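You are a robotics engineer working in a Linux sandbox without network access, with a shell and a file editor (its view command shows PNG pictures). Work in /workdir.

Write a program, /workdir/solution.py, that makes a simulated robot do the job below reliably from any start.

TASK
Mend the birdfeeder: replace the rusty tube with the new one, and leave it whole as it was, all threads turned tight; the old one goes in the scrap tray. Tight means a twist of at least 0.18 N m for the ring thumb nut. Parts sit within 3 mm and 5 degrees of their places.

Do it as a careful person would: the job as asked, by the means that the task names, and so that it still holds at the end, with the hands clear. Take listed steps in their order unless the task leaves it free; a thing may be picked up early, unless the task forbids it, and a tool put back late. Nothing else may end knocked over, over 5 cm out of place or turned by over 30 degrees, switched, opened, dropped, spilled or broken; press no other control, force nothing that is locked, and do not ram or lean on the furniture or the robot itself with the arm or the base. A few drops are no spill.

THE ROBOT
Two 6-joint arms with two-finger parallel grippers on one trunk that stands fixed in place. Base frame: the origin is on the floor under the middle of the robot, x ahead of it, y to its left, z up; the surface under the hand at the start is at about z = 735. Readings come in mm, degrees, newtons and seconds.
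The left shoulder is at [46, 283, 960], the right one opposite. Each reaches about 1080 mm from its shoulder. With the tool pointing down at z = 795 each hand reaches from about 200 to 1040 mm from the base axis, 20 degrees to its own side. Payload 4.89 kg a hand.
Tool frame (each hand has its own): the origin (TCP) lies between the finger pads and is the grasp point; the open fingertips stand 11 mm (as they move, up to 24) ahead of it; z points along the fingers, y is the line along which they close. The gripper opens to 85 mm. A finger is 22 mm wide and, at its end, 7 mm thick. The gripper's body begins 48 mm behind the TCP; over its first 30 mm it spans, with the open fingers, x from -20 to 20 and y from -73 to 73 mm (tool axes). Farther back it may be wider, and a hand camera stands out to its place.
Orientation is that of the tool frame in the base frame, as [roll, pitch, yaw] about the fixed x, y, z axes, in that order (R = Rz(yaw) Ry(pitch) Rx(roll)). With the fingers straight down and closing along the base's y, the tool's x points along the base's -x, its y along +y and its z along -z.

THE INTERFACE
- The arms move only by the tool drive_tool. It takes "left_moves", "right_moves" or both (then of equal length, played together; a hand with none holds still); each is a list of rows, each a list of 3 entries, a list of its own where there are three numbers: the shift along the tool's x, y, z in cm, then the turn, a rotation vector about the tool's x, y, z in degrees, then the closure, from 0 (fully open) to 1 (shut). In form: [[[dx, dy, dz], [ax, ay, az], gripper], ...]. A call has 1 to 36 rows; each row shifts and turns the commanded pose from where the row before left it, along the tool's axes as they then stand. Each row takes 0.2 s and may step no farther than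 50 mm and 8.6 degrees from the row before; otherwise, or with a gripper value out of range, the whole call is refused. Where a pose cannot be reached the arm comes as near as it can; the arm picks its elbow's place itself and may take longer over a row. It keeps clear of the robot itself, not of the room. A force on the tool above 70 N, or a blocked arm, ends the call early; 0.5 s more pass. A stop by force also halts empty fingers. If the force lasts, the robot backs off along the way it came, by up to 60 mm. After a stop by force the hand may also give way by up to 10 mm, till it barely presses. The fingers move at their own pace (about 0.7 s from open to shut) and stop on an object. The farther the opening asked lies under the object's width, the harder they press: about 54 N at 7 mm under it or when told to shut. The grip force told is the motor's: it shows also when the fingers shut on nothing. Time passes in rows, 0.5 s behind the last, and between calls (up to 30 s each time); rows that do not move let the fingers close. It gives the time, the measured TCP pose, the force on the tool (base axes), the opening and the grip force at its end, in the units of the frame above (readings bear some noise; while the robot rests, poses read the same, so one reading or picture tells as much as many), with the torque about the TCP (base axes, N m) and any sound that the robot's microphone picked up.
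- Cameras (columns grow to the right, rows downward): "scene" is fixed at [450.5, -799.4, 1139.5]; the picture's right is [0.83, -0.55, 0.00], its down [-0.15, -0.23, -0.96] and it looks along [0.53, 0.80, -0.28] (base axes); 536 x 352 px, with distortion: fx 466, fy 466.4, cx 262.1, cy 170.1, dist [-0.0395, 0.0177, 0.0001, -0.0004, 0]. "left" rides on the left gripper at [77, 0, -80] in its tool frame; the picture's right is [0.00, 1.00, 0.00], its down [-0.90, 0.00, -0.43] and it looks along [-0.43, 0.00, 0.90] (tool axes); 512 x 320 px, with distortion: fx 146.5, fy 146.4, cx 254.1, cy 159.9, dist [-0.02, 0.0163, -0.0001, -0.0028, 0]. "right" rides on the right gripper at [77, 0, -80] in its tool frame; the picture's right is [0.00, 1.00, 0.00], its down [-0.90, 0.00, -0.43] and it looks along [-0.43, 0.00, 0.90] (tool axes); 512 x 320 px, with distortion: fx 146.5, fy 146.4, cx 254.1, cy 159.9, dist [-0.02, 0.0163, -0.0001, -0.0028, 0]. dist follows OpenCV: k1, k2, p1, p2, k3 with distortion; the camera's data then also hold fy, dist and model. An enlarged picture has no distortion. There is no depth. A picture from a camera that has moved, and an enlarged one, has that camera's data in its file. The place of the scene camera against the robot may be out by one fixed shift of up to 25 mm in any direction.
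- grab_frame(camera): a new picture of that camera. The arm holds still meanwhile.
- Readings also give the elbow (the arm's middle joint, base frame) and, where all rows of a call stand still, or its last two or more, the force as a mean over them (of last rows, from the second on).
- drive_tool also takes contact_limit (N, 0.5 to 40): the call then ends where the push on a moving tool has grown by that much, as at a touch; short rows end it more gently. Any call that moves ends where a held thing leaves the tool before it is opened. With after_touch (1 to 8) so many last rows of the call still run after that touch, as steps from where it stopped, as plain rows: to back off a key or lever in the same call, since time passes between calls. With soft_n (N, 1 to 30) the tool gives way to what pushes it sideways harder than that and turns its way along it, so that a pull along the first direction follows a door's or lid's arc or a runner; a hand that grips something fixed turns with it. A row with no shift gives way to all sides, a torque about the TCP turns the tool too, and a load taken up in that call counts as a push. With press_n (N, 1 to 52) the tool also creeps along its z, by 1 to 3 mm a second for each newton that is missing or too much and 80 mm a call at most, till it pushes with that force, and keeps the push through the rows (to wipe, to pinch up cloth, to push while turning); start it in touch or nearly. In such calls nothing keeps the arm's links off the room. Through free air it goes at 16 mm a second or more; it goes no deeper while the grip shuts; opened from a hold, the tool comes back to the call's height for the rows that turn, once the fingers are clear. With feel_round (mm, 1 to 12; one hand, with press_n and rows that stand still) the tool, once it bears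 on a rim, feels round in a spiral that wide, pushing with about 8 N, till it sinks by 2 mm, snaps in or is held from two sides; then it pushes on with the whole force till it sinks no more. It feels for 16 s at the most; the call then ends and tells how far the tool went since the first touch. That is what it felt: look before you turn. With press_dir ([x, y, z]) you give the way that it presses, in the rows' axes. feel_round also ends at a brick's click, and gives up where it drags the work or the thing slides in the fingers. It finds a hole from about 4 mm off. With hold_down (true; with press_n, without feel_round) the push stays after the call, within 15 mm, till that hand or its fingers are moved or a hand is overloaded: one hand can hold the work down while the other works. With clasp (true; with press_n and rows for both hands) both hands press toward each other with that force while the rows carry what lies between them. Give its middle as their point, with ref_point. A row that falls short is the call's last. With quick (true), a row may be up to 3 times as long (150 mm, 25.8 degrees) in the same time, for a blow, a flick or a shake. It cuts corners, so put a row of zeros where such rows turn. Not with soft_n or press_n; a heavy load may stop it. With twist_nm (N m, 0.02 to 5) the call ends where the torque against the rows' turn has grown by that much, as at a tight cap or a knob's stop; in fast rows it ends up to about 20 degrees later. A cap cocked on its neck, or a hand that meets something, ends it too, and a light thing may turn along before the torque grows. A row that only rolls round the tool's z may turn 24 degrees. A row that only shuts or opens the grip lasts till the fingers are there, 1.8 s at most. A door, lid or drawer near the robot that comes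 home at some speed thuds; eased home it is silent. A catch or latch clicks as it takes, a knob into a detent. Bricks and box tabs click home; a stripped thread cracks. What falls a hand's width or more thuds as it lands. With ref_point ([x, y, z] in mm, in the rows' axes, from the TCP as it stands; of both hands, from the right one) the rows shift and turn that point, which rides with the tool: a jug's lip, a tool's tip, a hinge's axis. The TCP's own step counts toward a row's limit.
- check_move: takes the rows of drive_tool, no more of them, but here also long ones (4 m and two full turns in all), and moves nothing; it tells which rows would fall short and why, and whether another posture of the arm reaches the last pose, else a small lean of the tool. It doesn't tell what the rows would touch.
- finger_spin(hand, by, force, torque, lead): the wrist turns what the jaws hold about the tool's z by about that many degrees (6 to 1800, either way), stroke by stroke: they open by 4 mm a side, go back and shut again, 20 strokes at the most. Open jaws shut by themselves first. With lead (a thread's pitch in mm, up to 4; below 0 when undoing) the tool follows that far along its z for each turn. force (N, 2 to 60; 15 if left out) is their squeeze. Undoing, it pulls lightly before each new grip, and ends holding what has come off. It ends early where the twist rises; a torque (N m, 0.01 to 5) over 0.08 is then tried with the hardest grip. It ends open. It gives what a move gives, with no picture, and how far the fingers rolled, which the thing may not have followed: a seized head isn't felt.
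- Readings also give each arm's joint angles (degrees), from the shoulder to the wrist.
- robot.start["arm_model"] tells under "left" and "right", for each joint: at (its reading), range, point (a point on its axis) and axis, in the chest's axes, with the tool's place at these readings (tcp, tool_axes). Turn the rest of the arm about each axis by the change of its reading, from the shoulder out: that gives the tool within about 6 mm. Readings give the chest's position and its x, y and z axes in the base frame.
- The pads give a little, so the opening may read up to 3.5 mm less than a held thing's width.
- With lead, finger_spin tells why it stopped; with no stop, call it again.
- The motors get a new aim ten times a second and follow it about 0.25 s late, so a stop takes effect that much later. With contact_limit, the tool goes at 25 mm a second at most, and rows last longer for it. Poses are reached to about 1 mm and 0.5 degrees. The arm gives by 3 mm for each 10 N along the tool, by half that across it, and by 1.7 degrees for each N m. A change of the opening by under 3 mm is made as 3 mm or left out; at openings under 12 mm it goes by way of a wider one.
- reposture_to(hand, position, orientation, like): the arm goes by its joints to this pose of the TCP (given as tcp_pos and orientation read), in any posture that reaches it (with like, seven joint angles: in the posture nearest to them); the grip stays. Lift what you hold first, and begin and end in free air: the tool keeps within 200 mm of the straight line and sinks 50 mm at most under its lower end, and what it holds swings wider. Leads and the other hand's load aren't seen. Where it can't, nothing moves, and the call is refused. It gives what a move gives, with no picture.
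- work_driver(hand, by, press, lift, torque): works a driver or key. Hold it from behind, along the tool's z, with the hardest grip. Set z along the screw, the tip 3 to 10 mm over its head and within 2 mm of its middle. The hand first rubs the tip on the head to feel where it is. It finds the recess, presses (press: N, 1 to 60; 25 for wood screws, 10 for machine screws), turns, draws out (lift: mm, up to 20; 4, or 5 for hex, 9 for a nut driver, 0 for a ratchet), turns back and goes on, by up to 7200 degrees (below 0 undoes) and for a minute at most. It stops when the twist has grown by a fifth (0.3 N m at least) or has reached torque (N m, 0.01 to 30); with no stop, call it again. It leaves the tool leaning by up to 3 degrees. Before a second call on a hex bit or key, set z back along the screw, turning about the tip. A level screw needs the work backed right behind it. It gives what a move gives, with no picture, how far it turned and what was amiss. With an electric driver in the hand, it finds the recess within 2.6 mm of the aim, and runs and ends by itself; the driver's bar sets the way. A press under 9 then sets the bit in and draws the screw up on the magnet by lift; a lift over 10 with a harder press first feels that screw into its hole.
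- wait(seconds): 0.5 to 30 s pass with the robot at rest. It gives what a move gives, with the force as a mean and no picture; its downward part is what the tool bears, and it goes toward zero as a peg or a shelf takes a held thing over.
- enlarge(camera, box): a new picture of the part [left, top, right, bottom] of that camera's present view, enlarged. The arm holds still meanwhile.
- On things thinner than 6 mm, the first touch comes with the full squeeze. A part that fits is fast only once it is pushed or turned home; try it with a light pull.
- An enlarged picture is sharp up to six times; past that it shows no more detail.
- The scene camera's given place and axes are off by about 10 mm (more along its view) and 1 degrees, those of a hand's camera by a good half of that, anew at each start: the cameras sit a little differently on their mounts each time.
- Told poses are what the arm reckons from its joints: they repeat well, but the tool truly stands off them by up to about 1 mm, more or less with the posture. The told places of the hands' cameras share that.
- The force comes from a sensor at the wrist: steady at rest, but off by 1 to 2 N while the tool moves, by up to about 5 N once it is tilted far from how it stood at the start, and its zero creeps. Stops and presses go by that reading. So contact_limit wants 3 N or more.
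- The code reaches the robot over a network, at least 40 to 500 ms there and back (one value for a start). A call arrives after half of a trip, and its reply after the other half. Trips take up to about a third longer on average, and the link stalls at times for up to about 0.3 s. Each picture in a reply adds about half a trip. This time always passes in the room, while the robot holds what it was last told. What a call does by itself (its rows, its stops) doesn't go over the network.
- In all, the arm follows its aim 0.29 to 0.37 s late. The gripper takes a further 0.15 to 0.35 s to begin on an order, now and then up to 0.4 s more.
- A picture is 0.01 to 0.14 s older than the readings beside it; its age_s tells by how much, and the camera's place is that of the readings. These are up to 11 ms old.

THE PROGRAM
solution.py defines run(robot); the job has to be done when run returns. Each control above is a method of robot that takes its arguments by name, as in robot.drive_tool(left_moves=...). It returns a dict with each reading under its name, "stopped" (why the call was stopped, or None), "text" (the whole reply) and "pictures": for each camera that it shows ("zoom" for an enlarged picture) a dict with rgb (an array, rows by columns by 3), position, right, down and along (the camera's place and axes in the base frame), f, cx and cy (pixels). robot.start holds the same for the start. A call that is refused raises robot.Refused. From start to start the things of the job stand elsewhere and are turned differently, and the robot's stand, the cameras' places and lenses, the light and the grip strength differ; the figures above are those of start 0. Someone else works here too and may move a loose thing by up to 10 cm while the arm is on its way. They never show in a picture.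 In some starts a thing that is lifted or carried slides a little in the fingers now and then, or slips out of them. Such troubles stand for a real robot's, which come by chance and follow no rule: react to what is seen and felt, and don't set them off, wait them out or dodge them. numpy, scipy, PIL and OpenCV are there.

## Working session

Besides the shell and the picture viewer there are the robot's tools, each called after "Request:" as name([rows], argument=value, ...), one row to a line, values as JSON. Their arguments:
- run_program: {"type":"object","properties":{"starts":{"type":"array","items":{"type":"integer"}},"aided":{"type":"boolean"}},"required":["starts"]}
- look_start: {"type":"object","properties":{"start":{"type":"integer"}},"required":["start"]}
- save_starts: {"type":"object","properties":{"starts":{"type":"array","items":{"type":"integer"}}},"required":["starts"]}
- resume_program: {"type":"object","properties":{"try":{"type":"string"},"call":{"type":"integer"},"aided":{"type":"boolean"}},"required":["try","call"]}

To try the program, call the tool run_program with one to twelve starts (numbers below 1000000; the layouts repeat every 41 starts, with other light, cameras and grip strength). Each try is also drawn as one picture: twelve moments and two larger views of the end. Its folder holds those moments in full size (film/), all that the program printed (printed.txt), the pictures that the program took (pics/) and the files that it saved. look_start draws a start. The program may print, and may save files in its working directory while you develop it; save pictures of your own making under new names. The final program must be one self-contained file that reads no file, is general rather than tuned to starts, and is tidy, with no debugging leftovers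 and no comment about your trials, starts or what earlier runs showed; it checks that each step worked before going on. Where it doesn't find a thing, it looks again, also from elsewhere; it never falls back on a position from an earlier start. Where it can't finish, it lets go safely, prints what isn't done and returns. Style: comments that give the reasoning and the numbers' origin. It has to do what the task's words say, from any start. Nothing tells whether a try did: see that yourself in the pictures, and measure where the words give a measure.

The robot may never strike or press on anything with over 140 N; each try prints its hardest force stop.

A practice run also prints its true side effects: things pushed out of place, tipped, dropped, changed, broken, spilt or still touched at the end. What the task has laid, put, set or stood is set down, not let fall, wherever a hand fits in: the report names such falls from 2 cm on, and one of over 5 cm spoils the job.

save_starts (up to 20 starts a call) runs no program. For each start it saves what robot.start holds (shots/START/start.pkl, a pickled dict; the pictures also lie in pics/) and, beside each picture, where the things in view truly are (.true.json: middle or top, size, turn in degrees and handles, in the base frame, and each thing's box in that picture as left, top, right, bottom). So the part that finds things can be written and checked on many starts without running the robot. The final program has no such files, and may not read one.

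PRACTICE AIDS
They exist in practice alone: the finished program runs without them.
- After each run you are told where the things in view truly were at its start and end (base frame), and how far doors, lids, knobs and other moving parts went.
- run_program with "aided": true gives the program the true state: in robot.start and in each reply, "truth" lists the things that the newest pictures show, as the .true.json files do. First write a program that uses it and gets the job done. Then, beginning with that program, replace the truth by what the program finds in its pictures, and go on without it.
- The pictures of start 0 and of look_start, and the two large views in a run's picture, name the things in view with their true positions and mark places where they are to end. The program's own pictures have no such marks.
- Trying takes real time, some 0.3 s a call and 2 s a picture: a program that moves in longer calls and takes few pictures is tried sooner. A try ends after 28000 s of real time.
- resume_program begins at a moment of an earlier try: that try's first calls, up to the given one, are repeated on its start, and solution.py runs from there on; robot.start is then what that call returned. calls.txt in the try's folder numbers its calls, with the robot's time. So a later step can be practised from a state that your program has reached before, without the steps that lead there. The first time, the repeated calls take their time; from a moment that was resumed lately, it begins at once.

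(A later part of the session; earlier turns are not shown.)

```bash
cd /workdir && ls && cat build.sh && wc -l src/*.py && cat src/a_head.py
```

```text
aided1.py
aided2.py
ba.py
build.sh
cal.pkl
cs.py
cz.py
dd.py
dev.py
df.py
ds.py
ed.py
ex.sh
ff.py
fk.py
hc.py
inj.py
lastv.py
lg.sh
lib0.py
lib1.py
log.txt
mkinj.py
mos.py
ov.py
pics
pm.py
reg.py
rf.py
rl.py
runs
sh.py
shots
shp.py
sm.py
sol.py
solution.py
src
src_v1
src_v2
src_v3
start0
t.py
t2.py
t3.py
t4.py
tab.py
tv.py
v
vis0.py
vw.py
cd /workdir; cat src/[a-z]_*.py > sol.py; python -m pyflakes sol.py 2>/dev/null
if [ "$1" = final ]; then cp sol.py solution.py; elif [ -n "$1" ]; then cat sol.py "$@" > solution.py; fi
  230 src/a_head.py
  398 src/b_vision.py
  214 src/c_arm.py
  872 src/d_job.py
 1714 total
"""Mend the birdfeeder: swap its rusty tube for the new one.

The feeder is a stack on a threaded rod that stands in a dish: tube, brass collar, roof,
spacer bead, ring thumb nut. The program takes the stack off from the top, sets the parts
down on free table, stands the old tube in the scrap tray, and builds the stack up again
round the new tube. Every place comes from the hand cameras: the outline of a part's known
shape is fitted to the picture. Units are mm, degrees, newtons and newton metres.
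"""
import contextlib
import itertools
import math
from dataclasses import dataclass

import cv2
import numpy as np
from scipy.ndimage import binary_fill_holes, label
from scipy.optimize import least_squares, minimize
from scipy.spatial.transform import Rotation

TABLE = 735.0  # height of the work surface, from the robot's description
X, Y, Z = np.eye(3)


class Trouble(Exception):
    """The job cannot go on."""


class Setback(Trouble):
    """A move went wrong: the part has to be looked for and taken anew."""


# --------------------------------------------------------------------------- geometry

def norm(v):
    return float(np.linalg.norm(v))


def unit(v):
    return v / np.linalg.norm(v, axis=-1, keepdims=True)


def turn(vector):
    """Rotation matrix of a rotation vector in degrees."""
    return Rotation.from_rotvec(vector, degrees=True).as_matrix()


def turn_of(matrix):
    return Rotation.from_matrix(matrix).as_rotvec(degrees=True)


def angle(a, b):
    return math.degrees(math.atan2(norm(np.cross(a, b)), a @ b))


def aligning(a, b):
    """The smallest rotation that takes direction a to direction b."""
    axis = np.cross(a, b)
    return turn(angle(a, b) * (unit(axis) if norm(axis) > 1e-9 else X))


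def on_table(point, height=0.0):
    return np.array([point[0], point[1], TABLE + height])


class Pose:
    """A place p and axes R. A part's origin is the middle of its foot, its z its axis."""

    def __init__(self, p, R=np.eye(3)):
        self.p, self.R = np.array(p, float), R

    def __matmul__(self, other):
        return Pose(self(other.p), self.R @ other.R)

    def __call__(self, points):
        return points @ self.R.T + self.p

    def inverse(self):
        return Pose(-self.R.T @ self.p, self.R.T)

    def shifted(self, by):
        return Pose(self.p + by, self.R)

    def turned(self, rotation, pivot):
        return Pose(pivot + rotation @ (self.p - pivot), rotation @ self.R)

    @property
    def z(self):
        return self.R[:, 2]

    @property
    def tilt(self):
        return angle(self.z, Z)


# --------------------------------------------------------------------------- the things

CIRCLE = np.linspace(0, 2 * np.pi, 96, endpoint=False)


def lathe(*circles):
    """Points on circles (radius, height) round the z axis."""
    return np.concatenate([np.stack([r * np.cos(CIRCLE), r * np.sin(CIRCLE), 0 * CIRCLE + h], 1)
                           for r, h in circles])


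def ring(radius, wire, height):
    """Points on a ring that stands in the xz plane."""
    a, b = np.meshgrid(CIRCLE[::2], CIRCLE[::6])
    r = radius + wire * np.cos(b)
    points = np.stack([r * np.cos(a), wire * np.sin(b), height + r * np.sin(a)], -1)
    return points.reshape(-1, 3)


def rectangle(half_x, half_y, corner, height):
    """Points all round a rectangle with rounded corners."""
    edge = np.stack([np.cos(CIRCLE), np.sin(CIRCLE)], 1)
    edge *= (half_x, half_y) / np.abs(edge).max(1, keepdims=True)
    limit = np.array([half_x, half_y]) - corner
    inner = np.clip(edge, -limit, limit)
    return np.column_stack([inner + corner * unit(edge - inner), 0 * CIRCLE + height])


@dataclass(eq=False)
class Thing:
    name: str
    colour: str
    pieces: list            # point sets; their convex hulls together give the outline
    seat: float = 0.0       # height of its foot over the table in the whole feeder
    grip: float = 0.0       # height on its axis at which the pads take it ...
    bite: float = 8.0       # ... this far behind the fingertips
    width: float = 0.0      # its width there
    leans: tuple = (0, 8)   # angles between tool and axis at which it can go on the rod
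    holds: tuple = ()       # pinches for when it lies askew: (y, z, slant from y toward z, width)
    bore: tuple = ()        # its hole, if the outline tells little: radius, heights of both ends
    reversible: bool = False
    mesh: bool = False
    sheen: tuple = ()       # other colours that it shows: brass is rust in shade, cream in glare

    def __post_init__(self):
        self.points = np.concatenate(self.pieces)
        self.radius = np.linalg.norm(self.pieces[0][:, :2], axis=1).max()
        self.height = self.points[:, 2].max()
        self.middle = Z * self.height / 2
        self.size = np.linalg.norm(self.points - self.middle, axis=1).max()
        foot = np.linalg.norm(self.points[self.points[:, 2] < 0.1], axis=1).max()
        self.tipping = math.degrees(math.atan2(foot, self.height / 2))

    def at(self, pose):
        return [pose(piece) for piece in self.pieces]

    def ends(self, pose):
        """A pose, and the same one turned end over end."""
        return [pose, pose.turned(turn(180 * pose.R[:, 0]), pose(self.middle))]


# Sizes are the parts' own, measured from their outlines in calibrated close-ups.
ROD_TOP = 147.5
PITCH = 2.0             # of the rod's thread
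THREAD = 8.0            # length of thread that the tight nut covers
HOOPS = np.arange(9.2, 58, 6)   # heights of a tube's wire hoops
TUBE_WALL = lathe(*[(27, h) for h in range(0, 73, 8)])
# The rod would meet the palm if a tube were taken from straight above, hence its lean.
TUBE = dict(pieces=[TUBE_WALL], seat=11, grip=57, bite=12, width=54, leans=(35, 40),
            holds=((0, 50, 0, 54), (0, 36, 0, 54)), reversible=True, mesh=True)
OLD_TUBE = Thing("rusty tube", "rust", **TUBE)
NEW_TUBE = Thing("new tube", "silver", **TUBE)
# Collar, roof and bead are taken as deep as can be: the fingertips end 1 to 2 mm over the
# tube's rim, the roof's slope and the roof's knob.
COLLAR = Thing("brass collar", "gold",
               [lathe((27.3, 7), (27.3, 18.8)), lathe((22.7, 0), (22.7, 7))],
               seat=76, grip=14, bite=6, width=55, bore=(19, 0, 18.8), sheen=("rust", "cream"),
               holds=((0, 14, 0, 55), (0, 9, 0, 55), (-17, 9.4, 90, 19)))
ROOF = Thing("roof", "green",
             [lathe((55.1, 0), (55.1, 1.7), (44, 4.9), (33, 8), (22, 11.1), (12, 14)),
              lathe((12, 14), (12, 29))],
             seat=95, grip=23.5, width=24, bore=(3.7, 0, 29),
             holds=((0, 23.5, 0, 24), (0, 26, 0, 24), (-43, 2.6, 98, 7)))
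BEAD = Thing("spacer bead", "cream", [lathe((9.2, 0), (11.1, 1.9), (11.1, 11.9), (9.1, 14))],
             seat=124, grip=10, width=22, reversible=True, bore=(3.7, 0, 14),
             holds=((0, 7, 0, 22), (0, 11, 0, 22), (0, 7, 90, 14)))
# The nut is held by the flat of its ring, where it cannot spin in the fingers.
NUT = Thing("ring thumb nut", "gold", [lathe((12.7, 0), (12.7, 16.1)), ring(10.5, 2.7, 27)],
            seat=138, grip=27, width=6, leans=(0,), sheen=("rust",),
            holds=((0, 11, 0, 25), (0, 27, 0, 6), (0, 20, 90, 40)))
WHOLE = [NEW_TUBE, COLLAR, ROOF, BEAD, NUT]

DISH = Thing("dish", "green", [lathe((68, 0), (81.1, 25))])
FEEDER = Thing("feeder", "green", DISH.pieces + [ROOF.pieces[0] + Z * ROOF.seat])
TRAY = Thing("scrap tray", "orange",
             [np.concatenate([rectangle(58.7, 83.5, 10, 0), rectangle(60.5, 85.3, 10, 33.5)])])
DISH_FLOOR, TRAY_FLOOR = 10.0, 4.0
# Floor, socket ring, rim and rod of the dish, as things to keep the hand off.
DISH_SURFACE = np.concatenate(
    [lathe((30, 17), (42, 9), (54, 9), (66, 9), (73, 16), (77, 25), (81, 25))[::2],
     lathe(*[(3, h) for h in np.linspace(15, ROD_TOP, 24)])[::16]])
# The hand comes down and goes up straight, so it cannot work under the roof.
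UNDER_ROOF = lathe(*[(ROOF.radius, h) for h in range(15, ROOF.seat, 10)])[::4]


def fingertip(opening):
    """How far the fingertips stand ahead of the TCP. They swing on 57 mm links, which gives
    the stated 11 mm when open and 24 mm when shut."""
    return math.sqrt(57 ** 2 - (opening / 2 - 6.3) ** 2) - 33


def hand_boxes(shut, opening):
    """Boxes (low corner, high corner) round the +y half of the hand, in tool axes, while the
    fingers move between two openings. The first is the fingertip."""
    inner, outer, tip = shut / 2, opening / 2, fingertip(shut)
    return np.array([[(-11.5, inner, tip - 8), (11.5, outer + 8, tip)],
                     [(-13, inner, tip - 28), (13, outer + 20, tip - 8)],
                     [(-19, inner, -48), (19, outer + 31, tip - 28)],
                     [(-20, 0, -78), (20, 73, -48)],       # palm and knuckles
                     [(-60, 0, -242), (45, 45, -78)],      # body, up to the wrist
                     [(45, 0, -125), (100, 16, -73)]])     # camera


def hand_corners(shut, opening):
    """The eight corners of each box, for both halves of the hand."""
    boxes = hand_boxes(shut, opening)
    half = np.stack([boxes[:, pick, (0, 1, 2)] for pick in np.ndindex(2, 2, 2)], 1)
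    return np.concatenate([half, half * (1, -1, 1)])


def clearance(tool, shut, opening, points):
    """The least distance from the hand to any of the points; 0 if one is inside it."""
    points = tool.inverse()(points)
    points[:, 1] = abs(points[:, 1])
    return min(np.linalg.norm(points - np.clip(points, low, high), axis=1).min()
               for low, high in hand_boxes(shut, opening))
```

```bash
cd /workdir && cat src/d_job.py | head -520
```

```text
# --------------------------------------------------------------------------- the job

DOWN = np.diag([-1.0, 1.0, -1.0])   # the tool's axes when it points down a part's axis
# Middles of overlapping pictures that cover the table, those in front of the robot first.
SWEEP = [on_table(p) for p in ((520, 200), (780, 200), (780, -200), (520, -200), (780, 0),
                               (780, 420), (520, 420), (1000, 200), (1000, -200), (650, -420))]
HIGH = 310.0    # at this height the fingers clear the tallest thing, the 265 mm leaflet
SLANT = 22      # lean for looking at a tube; from straight above its hoops hide each other
SURE = 0.65     # share of an outline on edges that makes a fit sure; wrong shapes get under half
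TIGHT = 0.28    # the twist of 0.18 that is asked for, and half as much again to be sure


@dataclass
class Grasp:
    arm: Arm
    part: Pose      # where the part is (a reversible one perhaps counted from its other end)
    tool: Pose
    width: float
    opening: float
    final: bool     # whether the part can go to its goal in this grip


def grips(thing, pose, askew):
    """Ways to take a thing, as (cost, part pose, tool pose, width): those in which it can go on
    the rod or, if askew, all pinches from all sides, to bring it to free table and stand it up."""
    holds, leans, bites = [(0, thing.grip, 0, thing.width)], thing.leans, [(thing.bite, 0)]
    if askew:
        holds = {(side * y, z, side * slant, width)
                 for y, z, slant, width in thing.holds for side in (1, -1)}
        # Against a wall only the ends of the pads, or one half of their width, get at the part.
        leans, bites = range(-175, 180, 10), [(8, 0), (3, 0), (6, 6), (6, -6)]
    floor = pose(thing.points)[:, 2].min()
    for end, (y, z, slant, width), yaw, lean in itertools.product(
            thing.ends(pose)[:1 + thing.reversible], sorted(holds), range(0, 360, 15), leans):
        frame = end @ Pose(0 * Z, turn(yaw * Z)) @ Pose((0, y, z), turn(slant * X))
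        axes = frame.R @ turn(-lean * Y) @ DOWN
        if angle(axes[:, 2], -Z) > STEEPEST:
            continue
        # To set the part down the tool may lean 55 degrees, or 35 with the camera under it.
        # The tilt that is left then is the cost, more so if it takes yet another grip.
        tilt = max(0, angle(axes[:, 2], -end.z) - (35 if axes[:, 0] @ end.z < -0.3 else 55))
        cost = (tilt / 10 + 3 * (tilt > 0.7 * thing.tipping) if askew
                else abs(lean - leans[0]) / 20)
        for bite, aside in bites:
            tool = Pose(frame.p + axes @ (aside, 0, bite - fingertip(width)), axes)
            tips = tool(hand_corners(width, width + 10)[[0, 6]])[..., 2].min()
            lift = max(0, floor + 1.8 - tips)  # keep the fingertips off what the part lies on
            tool = tool.shifted(lift * Z)
            if (lift < 7 and bite + lift * axes[2, 2] > 2
                    and clearance(tool, width + 3, roomy(width), end(thing.points)) > 0):
                loose = (lift + bites[0][0] - bite + 2 * abs(aside)) / 10
                yield cost + loose + 3 * abs(axes[2, 1]), end, tool, width


class Job:
    def __init__(self, robot):
        self.arms = [Arm(robot, "left"), Arm(robot, "right")]
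        self.busy = None                        # the arm that is out over the table
        self.where = {}                         # poses of the things that are not in a hand
        self.stacked = [OLD_TUBE, *WHOLE[1:]]   # what sits on the rod, from the bottom up
        self.prepared = False                   # whether cameras and table have been measured
        self.tight = False                      # whether the nut has been tightened anew
        self.free = np.zeros(GRID.shape[:2], bool)  # cells seen to be bare table
        self.balked = []                        # tool poses at which the fingers met something
        self.moving = None                      # the thing whose move is not finished
        self.doubts = 0                         # grasps given up since the last one that held

    # ---- what is where

    def obstacles(self, but=None):
        points = [pose(DISH_SURFACE if thing is DISH else thing.points[::2])
                  for thing, pose in self.where.items() if thing is not but]
        if ROOF in self.stacked and but is not ROOF:
            points.append(self.where[DISH](UNDER_ROOF))
        return np.concatenate(points)

    def alike(self, thing):
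        """Pieces of the other known things that have much the same colour."""
        colours = {"gold": ("gold", "rust"), "rust": ("orange",)}.get(thing.colour, (thing.colour,))
        known = dict(self.where)
        known.update({arm.load.thing: arm.carried for arm in self.arms if arm.load})
        return [piece for other, pose in known.items()
                if other is not thing and other.colour in colours for piece in other.at(pose)]

    def seat_of(self, thing):
        return Pose(self.where[DISH].p + Z * thing.seat)

    def off_rod(self, pose):
        return norm((pose.p - self.where[DISH].p)[:2])

    def strays(self):
        """Parts that lie loose in the dish or on its rim."""
        return [thing for thing in (OLD_TUBE, *WHOLE)
                if thing in self.where and thing not in self.stacked
                and self.off_rod(self.where[thing].shifted(self.where[thing].R @ thing.middle))
                < DISH.radius]

    # ---- getting about

    def use(self, arm):
        if self.busy not in (None, arm):
            self.retire()
        self.busy = arm

    def retire(self):
        if self.busy:
            self.travel(self.busy, self.busy.home)
        self.busy = None

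    def aloft(self, arm, tool):
        """The pose, raised till hand and load are 11 mm over the rod, or over the nut on it."""
        top = NUT.seat + NUT.height if NUT in self.stacked else ROD_TOP
        return tool.shifted(Z * max(0, TABLE + top + 11 - arm.lowest(tool)))

    def rise(self, arm):
        above = self.aloft(arm, arm.aim)
        if above.p[2] - arm.aim.p[2] > 2:
            arm.move(above, 15 if arm.load else 35)

    def travel(self, arm, target):
        """Go straight up, then across at a safe height to the target or a place over it."""
        self.use(arm)
        self.rise(arm)
        target = arm.within_reach(self.aloft(arm, target))
        arm.glide([self.aloft(arm, pose) for pose in arm.path(target)])

    def arm_for(self, point):
        """The arm to look at a place with: one with room to lean there, best the busy one."""
        return max(self.arms, key=lambda arm: (
            arm.from_other(point) > 350,
            arm.reach(arm.facing(point + 200 * Z, -Z)) + 60 * (arm is self.busy)))

    def hover(self, arm, point, height, lean=0, side=0, roll=0):
        """Point the tool at a place from a height over it, leaning outward more if reach asks
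        it. Returns whether there is such a pose."""
        outward, sideways = arm.plane(point, -Z)
        for lean in range(lean, 56, 3):
            z = turn(side * outward) @ turn(-lean * sideways) @ -Z
            tool = arm.facing(point + height * z / z[2], z, roll)
            if arm.reach(tool) > 15 and not arm.cramped(tool):
                self.travel(arm, tool)
                return True
        return False

    # ---- finding things

    def survey(self):
        """Map the bare table, and find the feeder and the tray."""
        for arm in self.arms:
            arm.move(arm.home)
            self.map_table(arm.look(on_table(arm.home.p), math.inf))
        found = {}
        for count, place in enumerate(SWEEP):
            if count >= 4 and len(found) == 2:
                break
            view = self.scan(place)
            for thing in (FEEDER, TRAY) if view else ():
                for point in sightings(view, thing, [], False):
                    pose, match = fit([view], shifted_guesses(thing, Pose(point), 20), [])
                    # The cameras are not calibrated yet, so half a match will do.
                    if match > found.get(thing, (None, SURE / 2))[1]:
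                        found[thing] = pose, match
        if len(found) < 2:
            raise Trouble("the feeder or the scrap tray is nowhere to be seen")
        self.where[TRAY] = found[TRAY][0]
        self.set_dish(found[FEEDER][0])

    def map_table(self, view):
        """Note the bare table in a view. A wall may stand where it ends, so the arms stay 20 mm
        inside its width."""
        self.free |= sample(view.masks["table"], view.project(GRID)) > 0.5
        width = GRID[0, self.free.sum(0) * CELL > 80, 1]
        for arm in self.arms:
            arm.room = np.max(width * arm.outer - 20, initial=arm.room)

    def scan(self, place):
        """A wide picture of a place, taken from over everything on the table."""
        arm = self.arm_for(place)
        if not self.hover(arm, place, HIGH):
            return None
        view = arm.look(place, 200)
        self.map_table(view)
        return view

    def set_dish(self, pose):
        shift = pose.p - self.where.get(DISH, pose).p
        self.where[DISH] = pose
        for thing in self.stacked:
            self.where[thing] = (self.where[thing].shifted(shift) if thing in self.where
                                 else self.seat_of(thing))

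    def calibrate(self, arm):
        """Find how the camera really sits on the hand (it may be out by several mm), from the
        rims of dish and roof seen with the wrist rolled and leant in different ways."""
        views, outlines = [], []
        for lean, roll in ((38, 0), (22, 85), (10, 150), (10, -150), (22, -85), (22, 0)):
            middle = self.where[DISH].p + 60 * Z
            if self.hover(arm, middle, 185, lean, roll=roll):
                view = arm.look(middle, 125)
                guess = Guess(FEEDER, self.where[DISH], (9, 9, 9, 0, 0, 0))
                _, x = fit_area([view], [guess], [])
                views.append(view)
                outlines.append(Outline(view, FEEDER.at(guess(x)), view.masks["green"],
                                        view.masks["table"], 6))
        spread = np.array([5, 5, 8, 0.6, 0.6, 0.6, 20, 20])  # of the mount, as stated; of the dish

        def feeder(x):
            for view in views:
                view.remount(x[:6])
            return self.where[DISH].shifted([*x[6:], 0])

        def misfit(x):
            pieces = FEEDER.at(feeder(x))
            return np.concatenate([outline.misfit(pieces) for outline in outlines] + [x / spread])

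        x = np.zeros(8)
        for loss in ("soft_l1", "cauchy", "cauchy"):
            x = least_squares(misfit, x, loss=loss, x_scale=spread).x
            pieces = FEEDER.at(feeder(x))
            outlines = [Outline(view, pieces, view.masks["green"], view.masks["table"], 4)
                        for view in views]
        # A good fit has some 90 edge points a picture, a fifth of a pixel off.
        if (abs(misfit(x)) < 1).sum() < 300:
            return False
        arm.mount = x[:6]
        self.set_dish(feeder(x))
        return True

    def see_dish(self, arm):
        """Measure where the dish, and so the rod, stands now; it is not fixed to the table."""
        for radius, spread in ((110, 4), (200, 40)):
            view = arm.look(self.where[DISH].p + 60 * Z, radius)
            pose, match = fit([view], shifted_guesses(DISH, self.where[DISH], spread),
                              self.alike(DISH))
            if match > SURE / 2:  # the roof may hide half of the rim
                self.set_dish(pose)
                return view
        raise Setback("the dish is not seen where it stood")

    def see(self, arm, thing, spread):
        """Measure a loose thing anew near its last place. Returns whether it is there. A close
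        look only confirms an earlier one and shows every flaw, so less is asked of it."""
        pose = self.where[thing]
        view = arm.look(pose(thing.middle), 1.2 * thing.size + 2 * spread)
        pose, match = fit([view], shifted_guesses(thing, pose, spread), self.alike(thing))
        if match > self.needed(thing, pose) * (0.7 if spread < 10 else 1):
            self.where[thing] = pose
            return True
        return False

    def crowded(self, thing, pose):
        """Whether a thing is in or at the dish or the tray."""
        return any(norm((pose.p - self.where[other].p)[:2]) < other.radius + thing.size
                   for other in (DISH, TRAY) if other is not thing)

    def needed(self, thing, pose):
        """The match to ask of a fit: less where dish or tray hide the thing. The roof is too big
        to be hidden, and the dish's own edges make a false one match by up to 0.4."""
        if self.crowded(thing, pose) and thing not in self.stacked:
            return SURE * (0.7 if thing is ROOF else 0.5)
        return SURE * (0.8 if thing.mesh else 1)

    def find(self, thing, near):
        """Search for a thing, beginning near a place; a weak match counts only if no better one
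        turns up. Returns whether it was found."""
        self.forget(thing)
        best, most, seen = None, 0, []
        for point in self.places(thing, near):
            if any(norm(point - other) < 25 for other in seen):
                continue
            seen.append(point)
            pose, match = self.examine(thing, point)
            if match > max(most, self.needed(thing, pose)):
                best, most = pose, match
                if most > min(SURE, 1.5 * self.needed(thing, pose)):
                    break
        if best is None:
            return False
        seat = self.seat_of(thing)
        if norm(best.p - seat.p) < 4 and best.tilt < 6:
            best = Pose(seat.p, aligning(best.z, Z) @ best.R)
            self.stacked.append(thing)
        self.where[thing] = best
        return True

    def places(self, thing, near):
        """Where to look closely: at the feeder if the thing was lost over it (the hand stops up
        to 100 mm after a slip), then wherever a scan of the table shows the thing's colour."""
        rod = self.where[DISH].p
        if norm((near - rod)[:2]) < 100 + 2 * thing.radius:
            yield rod
        flanks = [rod + (60, 170, 0), rod + (60, -170, 0)]  # these show what the feeder hides
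        ground = DISH.at(self.where[DISH]) + TRAY.at(self.where[TRAY])
        known = self.alike(thing) + [piece for other, pose in self.where.items()
                                     if other not in (DISH, TRAY) for piece in other.at(pose)]
        for place in [on_table(near)] + sorted(SWEEP + flanks, key=lambda p: norm(p - near)):
            view = self.scan(place)
            if view:
                yield from sightings(view, thing, known, view.cover(ground) > 0)

    def examine(self, thing, point):
        """Look at a place from four sides. Returns how the thing would lie there, and the match."""
        arm, views, alike = self.arm_for(point), [], self.alike(thing)
        off_rod = self.off_rod(Pose(point))
        if off_rod < 1:  # the whole feeder; upright, the thing would be on its seat
            foot, span = self.seat_of(thing), np.array([75, 75, ROD_TOP + 25])
        else:
            foot = Pose(on_table(point, DISH_FLOOR * (off_rod < DISH.radius)))
            span = np.array([15, 15, 25]) + thing.size * np.array([0.5, 0.5, 1])
        middle = on_table(point, span[2] / 2)
        # The wrist is rolled so that the camera's own offset adds to the slant.
        for lean, side, roll in ((10, -25, 70), (32, 0, 0), (10, 25, -70),
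                                 (SLANT, 0, -30) if thing.mesh else (0, 0, -140)):
            if self.hover(arm, middle, HIGH - span[2] / 2, lean, side, roll):
                views.append(arm.look(middle, span[0] + thing.size + 15))
        if len(views) < 2:
            return foot, 0
        pose, match = fit(views, shifted_guesses(thing, foot, 10), alike)
        if thing is ROOF and off_rod < DISH.radius:
            pose, match = better((pose, match), fit_propped(views, self.where[DISH]))
        if match < 1.3 * SURE * (0.8 if thing.mesh else 1):
            pose, match = better((pose, match),
                                 fit_fallen(views, thing, on_table(point), span, alike))
        if thing.reversible:
            pose = min(thing.ends(pose), key=lambda end: end.tilt)
        # Depth is good to 4 mm. Away from dish and tray nothing lies higher than on the roof.
        height = pose(thing.points)[:, 2].min() - TABLE
        if height < -4 or height > 18 and not self.crowded(thing, pose):
            return pose, 0
        return pose.shifted(-Z * height * (height < 4)), match

    def see_load(self, arm):
        """Measure how the part sits in the fingers: it can slide along and turn in the pads."""
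        load, tool = arm.load, arm.pose
        thing, alike = load.thing, self.alike(arm.load.thing)
        view = arm.look(arm.carried(thing.middle), 1.2 * thing.size + 10)
        slid = fit([view], [Guess(thing, arm.carried, (4, 0.7, 4, 0, 0, 0), tool.R)], alike)
        turned = fit([view], [Guess(thing, arm.carried, (5, 0.7, 5, 0, 10, 0), tool.R)], alike)
        # A turn that moves the outline by less than 1.5 mm cannot be told from none.
        shows = math.radians(angle(slid[0].z, turned[0].z)) * thing.size > 1.5
        pose, match = better(slid, turned) if shows else slid
        if match > SURE / 2:
            load.pose = tool.inverse() @ pose

    # ---- taking

    def plan_grasp(self, thing, goal):
        """The handiest grasp of either arm, if there is any; best one that serves for the goal."""
        obstacles, best, least = self.obstacles(but=thing), None, math.inf
        for askew in (False, True):
            if least < 5:
                break
            ways = sorted(grips(thing, self.where[thing], askew), key=lambda way: way[0])
            for arm in self.arms:
                spare = self.reach_for(arm, thing, goal)
                final = spare > 0 and not askew
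                basis = 5 * (not final) + np.clip(1 - spare / 60, 0, 1)
                for cost, part, tool, width in ways:
                    cost += basis + 0.3 * (arm is not self.busy) + self.misgivings(tool)
                    for extra, opening in ((0, roomy(width)), (0.7, width + 10)):  # if it is tight
                        if cost + extra < least:
                            total = cost + extra + arm.awkwardness(tool, width, opening, obstacles)
                            if total < least:
                                best, least = Grasp(arm, part, tool, width, opening, final), total
        return best

    def misgivings(self, tool):
        """Cost of a pose like one that failed, or with the wrist out where the leaflet stands."""
        behind = tool(-242 * Z)[0] - self.where[DISH].p[0] - DISH.radius
        return max(0, behind / 15) + 2 * sum(
            norm(tool.p - other.p) < 20 and abs(tool.R[:, 1] @ other.R[:, 1]) > 0.9
            for other in self.balked)

    @staticmethod
    def reach_for(arm, thing, point):
        """Reach to spare with the part held over the rod's height at a point."""
        z = turn(-thing.leans[0] * arm.plane(point, -Z)[1]) @ -Z
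        return arm.reach(arm.facing(on_table(point, ROD_TOP + thing.grip) - 16 * z, z))

    def take(self, thing, grasp):
        """Grip a thing and lift it. It is measured from on high, from just over it and from
        between the fingers, since it may be moved meanwhile. Returns whether it is held."""
        arm, hold = grasp.arm, grasp.part.inverse() @ grasp.tool
        self.where[thing] = grasp.part
        behind = grasp.tool.inverse()(grasp.part(thing.points))[:, 2].min()
        back = Pose(Z * (behind - fingertip(grasp.opening) - 10))  # fingertips 10 mm short of it
        arm.opening = grasp.opening
        self.travel(arm, grasp.tool @ back)
        if self.moved(arm, thing, 15, 8):
            return False
        arm.move(self.where[thing] @ hold @ back)
        if self.moved(arm, thing, 6, 4):
            return False
        arm.settle(self.where[thing] @ hold @ back)
        if arm.probe(arm.path(self.where[thing] @ hold, 5), 6):
            self.balked.append(self.where[thing] @ hold)
            raise Setback(f"the fingers met something on their way to the {thing.name}")
        if thing not in self.stacked and self.moved(arm, thing, 4, 2.5):
            self.withdraw(arm)
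            return False
        if not arm.close(grasp.width):
            arm.open(grasp.opening)
            self.balked.append(arm.pose)
            raise Setback(f"the fingers missed the {thing.name}")
        # Closing centres the part between the pads and lays it flat against them.
        held = arm.pose.inverse() @ self.where[thing]
        held = held.turned(aligning(held.R @ hold.R[:, 1], Y), held(hold.p))
        self.pick(arm, thing, held.shifted(Y * (hold.inverse().p[1] - held.p[1])))
        if thing is NUT and self.on_rod(arm):
            self.unscrew(arm)
        elif not grasp.final and not self.on_rod(arm):  # it may lie under the dish's rim
            arm.probe(arm.path(arm.aim @ Pose(-25 * Z), 5), 6)
        self.rise(arm)
        return True

    def moved(self, arm, thing, spread, slack):
        """Measure a thing anew. Returns whether it is off by more than the slack, in mm or in
        thirds of that in degrees, so that the grasp has to be planned again."""
        before = self.where[thing]
        # In the dish, or askew and close up, one picture tells less than the four that found it.
        if thing in self.strays() or before.tilt > 10 and spread < 10:
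            return False
        if thing in self.stacked:
            self.see_dish(arm)
        if (thing is NUT or thing not in self.stacked) and not self.see(arm, thing, spread):
            raise Setback(f"the {thing.name} is not where it was")
        now = self.where[thing]
        if norm(now.p - before.p) < slack and norm(turn_of(now.R @ before.R.T)) < 3 * slack:
            return False
        self.doubts += 1
        if self.doubts % 3 == 0:
            raise Setback(f"the pictures disagree about the {thing.name}")
        return True

    def tip_roof(self):
        """An upturned roof stands on its knob, or rests on knob and edge, and can only be taken
        where its edge is raised. A fingertip presses it down on the side that faces away from a
        hand. Returns whether there was a way to do so."""
        lying, others = self.where[ROOF], self.obstacles(but=ROOF)
        knob, top = ROOF.width / 2, on_table(lying(ROOF.height * Z))
        slope = math.degrees(math.atan2(ROOF.height - 2, ROOF.radius - knob))  # the edge is 2 thick
        level = Pose(top + ROOF.height * Z, turn(180 * X))
        for heading in (0, 30, -30, 60, -60, 90, -90, 120, -120):
            side = turn(heading * Z) @ X
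            self.where[ROOF] = level.turned(turn(slope * np.cross(Z, side)), top + knob * side)
            x, y, z = self.where[ROOF].inverse()(others).T
            if np.any((np.hypot(x, y) < ROOF.radius) & (abs(z + 10) < 12)):
                continue  # the edge would come down on something
            # The whole fingertip is on the roof. It aims 14 mm over the table: the roof stops it.
            point = on_table(lying.p + (ROOF.radius - 13) * unit(side - lying.z * (side @ lying.z)))
            arm = self.arm_for(point)
            tool = arm.facing(point + (14 + fingertip(12)) * Z, -Z)
            if arm.awkwardness(tool, 12, 12, others) < math.inf and self.plan_grasp(ROOF, point):
                self.use(arm)
                self.moving, arm.opening = ROOF, 12
                self.travel(arm, tool)
                arm.move(tool.shifted(55 * Z))
                arm.probe(arm.path(tool, 3))
                # The pad does not slide, so from the touch on it goes out with the tipping roof.
                arm.probe(arm.path(tool.shifted(13 * side), 2), 10)
                return True
        self.where[ROOF] = lying
        return False

    def pick(self, arm, thing, held):
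        arm.load, self.doubts = Load(thing, held, arm.opening), 0
        self.forget(thing)

    def forget(self, thing):
        self.where.pop(thing, None)
        if thing in self.stacked:
            self.stacked.remove(thing)

    def on_rod(self, arm):
        """Whether the rod is in the load."""
        return self.off_rod(arm.carried) < 6 and arm.carried.p[2] < TABLE + ROD_TOP + 1

    def withdraw(self, arm):
        """Draw the open fingers back off whatever is between them."""
        if self.aloft(arm, arm.aim).p[2] > arm.aim.p[2]:
            arm.move(arm.aim @ Pose(-45 * Z), 20)

    # ---- setting down

    def plan_release(self, arm, point, tilts=(0,), roll=0.0):
        """The best tool pose that has the load stand on a point, or lean by one of the tilts."""
        load, obstacles = arm.load, self.obstacles()
        choices = []
        for yaw in range(0, 360, 10):
            upright = Pose(point, turn(yaw * Z)) @ load.pose.inverse()
            for tilt in tilts:
                righting = turn_of(aligning(upright.z, -Z))
                tool = upright.turned(turn(tilt * righting / max(norm(righting), 1e-6)), point)
                tool = tool.shifted(Z * (point[2] - arm.lowest(tool)))
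                cost = arm.awkwardness(tool, load.width, roomy(load.width), obstacles, roll)
                drop = (tool @ load.pose)(load.thing.points)[:, 2].min() - point[2]
                choices.append((cost + tilt / 10 + drop / 3, tool))
        cost, tool = min(choices, key=lambda choice: choice[0])
        return tool if cost < math.inf else None

    def free_spots(self, thing, arms):
        """Places of bare table with room for a thing and the fingers, the handiest first."""
        free = ~grown(~grown(self.free, 3), 3)
        room = cv2.distanceTransform(free.astype(np.uint8), cv2.DIST_L2, 5) * CELL
        for other, pose in self.where.items():
            away = np.linalg.norm((GRID - pose.p)[..., :2], axis=-1)
            room = np.minimum(room, away - other.radius)
        dish = self.where[DISH].p
        # Near the feeder and on the robot's side of it, with 55 mm to spare where that can be.
        cost = (np.linalg.norm(GRID - dish + 60 * X, axis=-1)
                + 10 * np.maximum(0, thing.size + 55 - room))
        cost[room < thing.size + 15] = np.inf
        for index in np.argsort(cost[::3, ::3], axis=None)[:400]:
            cell = np.unravel_index(index, cost[::3, ::3].shape)
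            spot = GRID[::3, ::3][cell]
            tools = [(arm, arm.facing(spot + 200 * Z, -Z)) for arm in arms]
            if cost[::3, ::3][cell] < np.inf and all(arm.reach(tool) > 40 and not arm.cramped(tool)
                                                     for arm, tool in tools):
```

```bash
cd /workdir && sed -n 520,900p src/d_job.py
```

```text
                                                     for arm, tool in tools):
                yield spot

    def park(self, arm, for_both=False):
        """Stand the load on free table."""
        thing = arm.load.thing
        for _ in range(4):
            spot = next(self.free_spots(thing, self.arms if for_both else [arm]), None)
            if spot is None:
                break
            if self.set_down(arm, spot):
                return
            self.free &= np.linalg.norm(GRID - spot, axis=-1) > thing.size + 20
        raise Trouble(f"there is no free place for the {thing.name}")

    def set_down(self, arm, point):
        """Lower the load onto a point till it is felt to stand, let go and look at it. Returns
        False, still holding it, if something is in the way."""
        thing = arm.load.thing
        # It settles on its foot from a tilt short of tipping; else it is laid down as it comes.
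        tilts = (*np.arange(0, 0.85 * thing.tipping, 7), 90, 150)
        tool = self.plan_release(arm, point, tilts)
        if tool is None:
            return False
        self.travel(arm, tool)
        arm.move(tool.shifted(80 * Z))  # over the tallest loose thing, a tube
        self.see_load(arm)
        tool = self.plan_release(arm, point, tilts)
        if tool is None:
            return False
        arm.move(tool.shifted(80 * Z))
        heights = [*np.arange(75, 9, -5.0), *np.arange(8, -12, -2.0)]
        touched = arm.probe([tool.shifted(height * Z) for height in heights])
        slack = 7 + 0.2 * thing.size * (arm.carried.tilt > 5)  # an odd grip is less exact
        if touched and arm.pose.p[2] - tool.p[2] > slack:
            self.see_load(arm)  # the part may only have slid down in the fingers
            if arm.lowest(arm.pose) - point[2] > slack:
                return False
        pose = arm.carried
        if pose.tilt < thing.tipping:
            pose = Pose([*pose.p[:2], point[2]], aligning(pose.z, Z) @ pose.R)
        self.where[thing] = pose
        arm.release()
        self.withdraw(arm)
        if not self.see(arm, thing, 6):
            raise Setback(f"the {thing.name} does not stand where it was set down")
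        return True

    def scrap(self, arm):
        """Stand the old tube in the middle of the tray."""
        tool = self.plan_release(arm, self.where[TRAY].p + TRAY_FLOOR * Z)
        if tool is not None:
            self.travel(arm, tool)
            if not self.see(arm, TRAY, 10) and not self.see(arm, TRAY, 50):
                raise Trouble("the scrap tray is no longer where it stood")
            self.set_down(arm, self.where[TRAY].p + TRAY_FLOOR * Z)

    def scrapped(self):
        if OLD_TUBE not in self.where:
            return False
        x, y, z = self.where[TRAY].inverse()(self.where[OLD_TUBE](OLD_TUBE.middle))
        return abs(x) < 40 and abs(y) < 65 and z < 48

    # ---- building up

    def over_rod(self, arm, height):
        """The tool pose, nearest to the present one, that has the load upright on the rod's
        axis with its foot at a height."""
        part = arm.aim @ arm.load.pose
        part = Pose(self.where[DISH].p + height * Z, aligning(part.z, Z) @ part.R)
        return part @ arm.load.pose.inverse()

    def centre(self, arm, height):
        """Bring the load onto the rod's axis. Load and dish are measured by the same camera
        from the same pose, so the arm's own errors drop out."""
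        for _ in range(3):
            self.see_dish(arm)
            self.see_load(arm)
            target = self.over_rod(arm, height)
            far = norm(target.p - arm.pose.p) > 5 or angle(target.z, arm.pose.z) > 3
            arm.settle(target)
            if not far:
                break

    def lower(self, arm, start, end, slow):
        """Feel down the rod, slowly near the given heights. Returns the foot's height."""
        heights = [start]
        while heights[-1] > end:
            near = any(abs(heights[-1] - height) < 8 for height in slow)
            heights.append(heights[-1] - (1.5 if near else 5))
        arm.probe([self.over_rod(arm, height) for height in heights[1:]])
        return arm.carried.p[2] - TABLE

    def put_on(self, arm):
        """Slide the load down the rod to its seat and let go; keep it if the arm cannot."""
        thing, start = arm.load.thing, ROD_TOP + 11
        # The nut meets the thread at the rod's tip, with the wrist wound back for its first turn.
        seat, roll = (NUT.seat + THREAD, -100) if thing is NUT else (thing.seat, 0)
        tool = self.plan_release(arm, self.where[DISH].p + start * Z, roll=roll)
        if tool is None:
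            return
        for _ in range(3):
            self.travel(arm, tool)
            self.centre(arm, start)
            if thing is not NEW_TUBE:
                height = self.lower(arm, start, seat - 6, (ROD_TOP, seat))
            else:  # the socket leaves 1 mm of play, so measure again just over it
                height = self.lower(arm, start, seat + 20, ())
                if height < seat + 24:
                    self.centre(arm, seat + 16)
                    height = self.lower(arm, seat + 16, seat - 6, (seat + 4,))
            if height > seat + 3:
                arm.follow([arm.aim], press_n=8, feel_round=3.5,
                           press_dir=(arm.pose.R.T @ -Z).tolist())
                height = arm.carried.p[2] - TABLE
            if abs(height - seat) < 3 and (thing is not NUT or self.screw_on(arm)):
                self.seat(arm)
                self.withdraw(arm)
                self.check_seat(arm, thing)
                self.tight = thing is NUT
                return
        self.rise(arm)
        raise Setback(f"the {thing.name} does not go on the rod")

    def seat(self, arm):
        """Let go of the load on the rod."""
        thing, part = arm.load.thing, arm.carried
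        self.stacked.append(thing)
        self.where[thing] = Pose([*self.where[DISH].p[:2], part.p[2]], aligning(part.z, Z) @ part.R)
        arm.release()

    def check_seat(self, arm, thing):
        """The picture must show the thing on its seat, within the 3 mm that are asked."""
        self.see_dish(arm)
        seat = self.where[thing] = Pose(self.seat_of(thing).p, self.where[thing].R)
        view = arm.look(seat(thing.middle), 1.2 * thing.size + 15)
        guess = Guess(thing, seat, (0.7, 0.7, 4, 0, 0, 10 * (thing is NUT)))
        pose, match = fit([view], [guess], self.alike(thing))
        if match < SURE / 2 or norm(pose.p - seat.p) > 3:
            raise Setback(f"the {thing.name} is not seen on its seat")

    # ---- the thread

    def twist(self, arm, by, rate, **options):
        """Turn the held nut clockwise about its own axis, following the thread's lead. Returns
        why the turn was stopped, if it was."""
        # Centred in the hand, the turn is a pure roll, which may go three times as fast.
        centred = norm(arm.load.pose.p[:2]) < 1 and angle(arm.aim.z, -Z) < 1
        legs = math.ceil(abs(by) / 65)
        for _ in range(legs):
            # The nut is never quite centred, and a pull of 7 N drags the dish. So before each
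            # leg the hand gives way sideways, as far as that pull bends it (0.3 mm a newton).
            pull = np.multiply(arm.reading("wrist_force"), (1, 1, 0))
            start = arm.aim.shifted(0.3 * pull * (norm(pull) > 2))
            axis, pivot = (start.z, start.p) if centred else (-Z, start(arm.load.pose.p))
            angles = np.linspace(0, by / legs, math.ceil(abs(by) / legs / rate) + 1)
            stopped = arm.follow([start.turned(turn(a * axis), pivot)
                                  .shifted(axis * PITCH * a / 360) for a in angles], **options)
            if stopped:
                return stopped
        return None

    @staticmethod
    def threaded(arm):
        """Whether the nut resists a light pull."""
        return arm.probe([arm.aim.shifted(height * Z) for height in (1, 2, 3, 4, 5)])

    def regrip(self, arm, roll):
        """Let go of the ring, roll the wrist by half a turn or none, and take it again, centred."""
        self.seat(arm)
        nut = Pose(self.where[NUT].p, aligning(-arm.pose.z, Z) @ arm.pose.R @ DOWN)
        self.where[NUT] = nut  # the pads have laid the ring flat, so they tell its heading
        arm.follow([arm.aim @ Pose(0 * Z, turn(share * roll * Z)) for share in (0.5, 1)])
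        view = self.see_dish(arm)
        nut, match = fit([view], [Guess(NUT, self.where[NUT], (0, 0, 2, 0, 0, 0))], [])
        if match < SURE / 2:
            raise Setback("the nut is not seen on the rod")
        tool = Pose(nut(Z * (NUT.grip + fingertip(NUT.width) - NUT.bite)),
                    nut.R @ DOWN @ turn(roll * Z))
        arm.settle(tool)
        if not arm.close(NUT.width):
            arm.open(roomy(NUT.width))
            raise Setback("the fingers missed the nut's ring")
        self.pick(arm, NUT, arm.within_reach(tool).inverse() @ nut)

    def unscrew(self, arm):
        self.tight = False
        self.twist(arm, -12, 4)  # break it loose gently, so that the dish stays put
        for _ in range(16):      # twice the half turns that the thread is long
            self.twist(arm, -WRIST_LIMIT - arm.roll_of(arm.aim), 23)
            if not self.threaded(arm):
                return
            self.regrip(arm, 180)
        raise Trouble("the nut does not come off")

    def screw_on(self, arm):
        """Run the nut down and tighten it. Returns False, with the nut free again, if its thread
        does not take or binds before the nut is down."""
        for stroke in range(16):
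            gap = arm.carried.p[2] - TABLE - NUT.seat
            # A twist stop comes late in fast rows, so the last turn is made slowly.
            snug = self.twist(arm, WRIST_LIMIT - arm.roll_of(arm.aim), 6 if gap < 2.5 else 23,
                              twist_nm=0.1)
            if snug and arm.carried.p[2] - TABLE - NUT.seat > 2.5:
                self.unscrew(arm)
                return False
            if stroke == 0 and not self.threaded(arm):
                return False
            # The second tightening is the check: a tight nut resists within 5 degrees.
            if snug and self.tighten(arm, 30) and self.tighten(arm, 5):
                return True
            if arm.roll_of(arm.aim) > 30:
                self.regrip(arm, -180)
        raise Trouble("the nut does not come tight")

    def tighten(self, arm, most):
        """Turn slowly, by so many degrees at most. Returns whether the twist reached TIGHT. The
        stop goes by how much the twist grows, so it starts from a new grip, where there is none."""
        self.regrip(arm, -180 * (arm.roll_of(arm.aim) > WRIST_LIMIT - most))
        return "torque" in (self.twist(arm, most, 1, twist_nm=TIGHT) or "")

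    # ---- the whole

    def prepare(self):
        self.survey()
        # The arm that is better placed for the feeder comes last, and so stays there.
        for arm in sorted(self.arms, key=lambda arm: self.reach_for(arm, NUT, self.where[DISH].p)):
            # A second try starts from where the first has moved the feeder's place to.
            if not (self.calibrate(arm) or self.calibrate(arm)):
                raise Trouble(f"the {arm.side} camera does not show the feeder clearly")
        self.find(NEW_TUBE, self.where[DISH].p + 200 * Y)
        self.prepared = True

    def next_part(self):
        """The part that goes on the rod next; None if something has to come off first."""
        count = len(self.stacked)
        return WHOLE[count] if count < len(WHOLE) and self.stacked == WHOLE[:count] else None

    def to_do(self):
        """Things to move, the most pressing first; a later one only if no hand gets at those."""
        for thing in (OLD_TUBE, *WHOLE):
            if thing in self.where:
                continue
            if thing in (BEAD, NUT) and ROOF in self.stacked:  # the roof may hide it
                return self.stacked[-1:]
            if not self.find(thing, self.where[DISH].p):
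                raise Trouble(f"the {thing.name} is nowhere to be seen")
        if self.strays():  # the parts over them may have to come off to get at them
            return self.strays() + self.stacked[-1:]
        if self.stacked == WHOLE and self.tight:
            return [] if self.scrapped() else [OLD_TUBE]
        if self.next_part() is None:
            return self.stacked[-1:]
        return [self.next_part() if self.scrapped() else OLD_TUBE]

    def bring(self, thing, grasp):
        """Move a thing on: to the tray, onto the rod if its turn has come, or to free table."""
        arm = grasp.arm
        due = thing is self.next_part() and self.scrapped() and self.strays() in ([], [thing])
        if self.take(thing, grasp):
            if grasp.final and thing is OLD_TUBE:
                self.scrap(arm)
            elif grasp.final and due:
                self.put_on(arm)
            if arm.load:  # after a poor grip, where either arm can take it properly
                self.park(arm, for_both=not grasp.final)

    def goal(self, thing):
        if thing is OLD_TUBE:
            return self.where[TRAY].p
        return self.where[DISH if thing is self.next_part() else thing].p

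    def work(self):
        """Move one part at a time till all is as asked. Ten moves do it if nothing goes wrong."""
        for _ in range(60):
            try:
                if self.step():
                    return
            except Setback as setback:
                print(f"Trying again: {setback}.")
        raise Trouble("too many moves went wrong")

    def step(self):
        """Make the next move. Returns whether the job is done."""
        if not self.prepared:
            self.prepare()
        if self.moving:
            self.recover(self.busy, self.moving)
            self.moving = None
        things = self.to_do()
        if not things:
            self.confirm(OLD_TUBE)
            return self.scrapped()
        for thing in things:
            grasp = self.plan_grasp(thing, self.goal(thing))
            if grasp:
                self.use(grasp.arm)
                self.moving = thing
                self.bring(thing, grasp)
                self.moving = None
                return False
        if things[0] is ROOF and self.where[ROOF].tilt > 120 and self.tip_roof():
            return False
        raise Trouble(f"the {things[0].name} lies where no hand gets at it")

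    def confirm(self, thing):
        """Look whether a loose thing is where it was left, and if not, find it."""
        middle = self.where[thing](thing.middle)
        arm = self.arm_for(middle)
        if not (self.hover(arm, middle, HIGH, SLANT * thing.mesh) and self.see(arm, thing, 10)):
            self.find(thing, middle)

    def let_go(self, arm):
        """Empty the hand without letting anything fall, and draw it back."""
        if arm.load and self.on_rod(arm):
            self.seat(arm)
        elif arm.load:
            with contextlib.suppress(Setback):
                self.park(arm)
        self.withdraw(arm)

    def recover(self, arm, thing):
        """After a setback, find the thing again, and the loose parts that it may have hit."""
        self.let_go(arm)
        near = self.where[thing].p if thing in self.where else arm.pose(40 * Z)
        self.find(thing, near)
        places = [near, self.where[thing].p] if thing in self.where else [near]
        for other in WHOLE:
            if other is not thing and other in self.where and other not in self.stacked:
                middle = self.where[other](other.middle)
                if min(norm((middle - place)[:2]) for place in places) < 120:
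                    self.confirm(other)

    def undone(self):
        steps = [f"put on the {thing.name}" for count, thing in enumerate(WHOLE, 1)
                 if self.stacked[:count] != WHOLE[:count]]
        steps += ["tighten the nut"] * (not self.tight)
        return ["scrap the rusty tube"] * (not self.scrapped()) + steps


def run(robot):
    job = Job(robot)
    try:
        job.work()
        print("Done: the feeder is whole with its new tube, and the rusty one is in the tray.")
    except (Trouble, robot.Refused) as trouble:
        print(f"Stopped: {trouble}. Not done: {', '.join(job.undone())}.")
    try:
        if job.busy:
            job.let_go(job.busy)
        job.retire()
    except (Trouble, robot.Refused) as trouble:
        print(f"The hands could not be cleared: {trouble}.")
```

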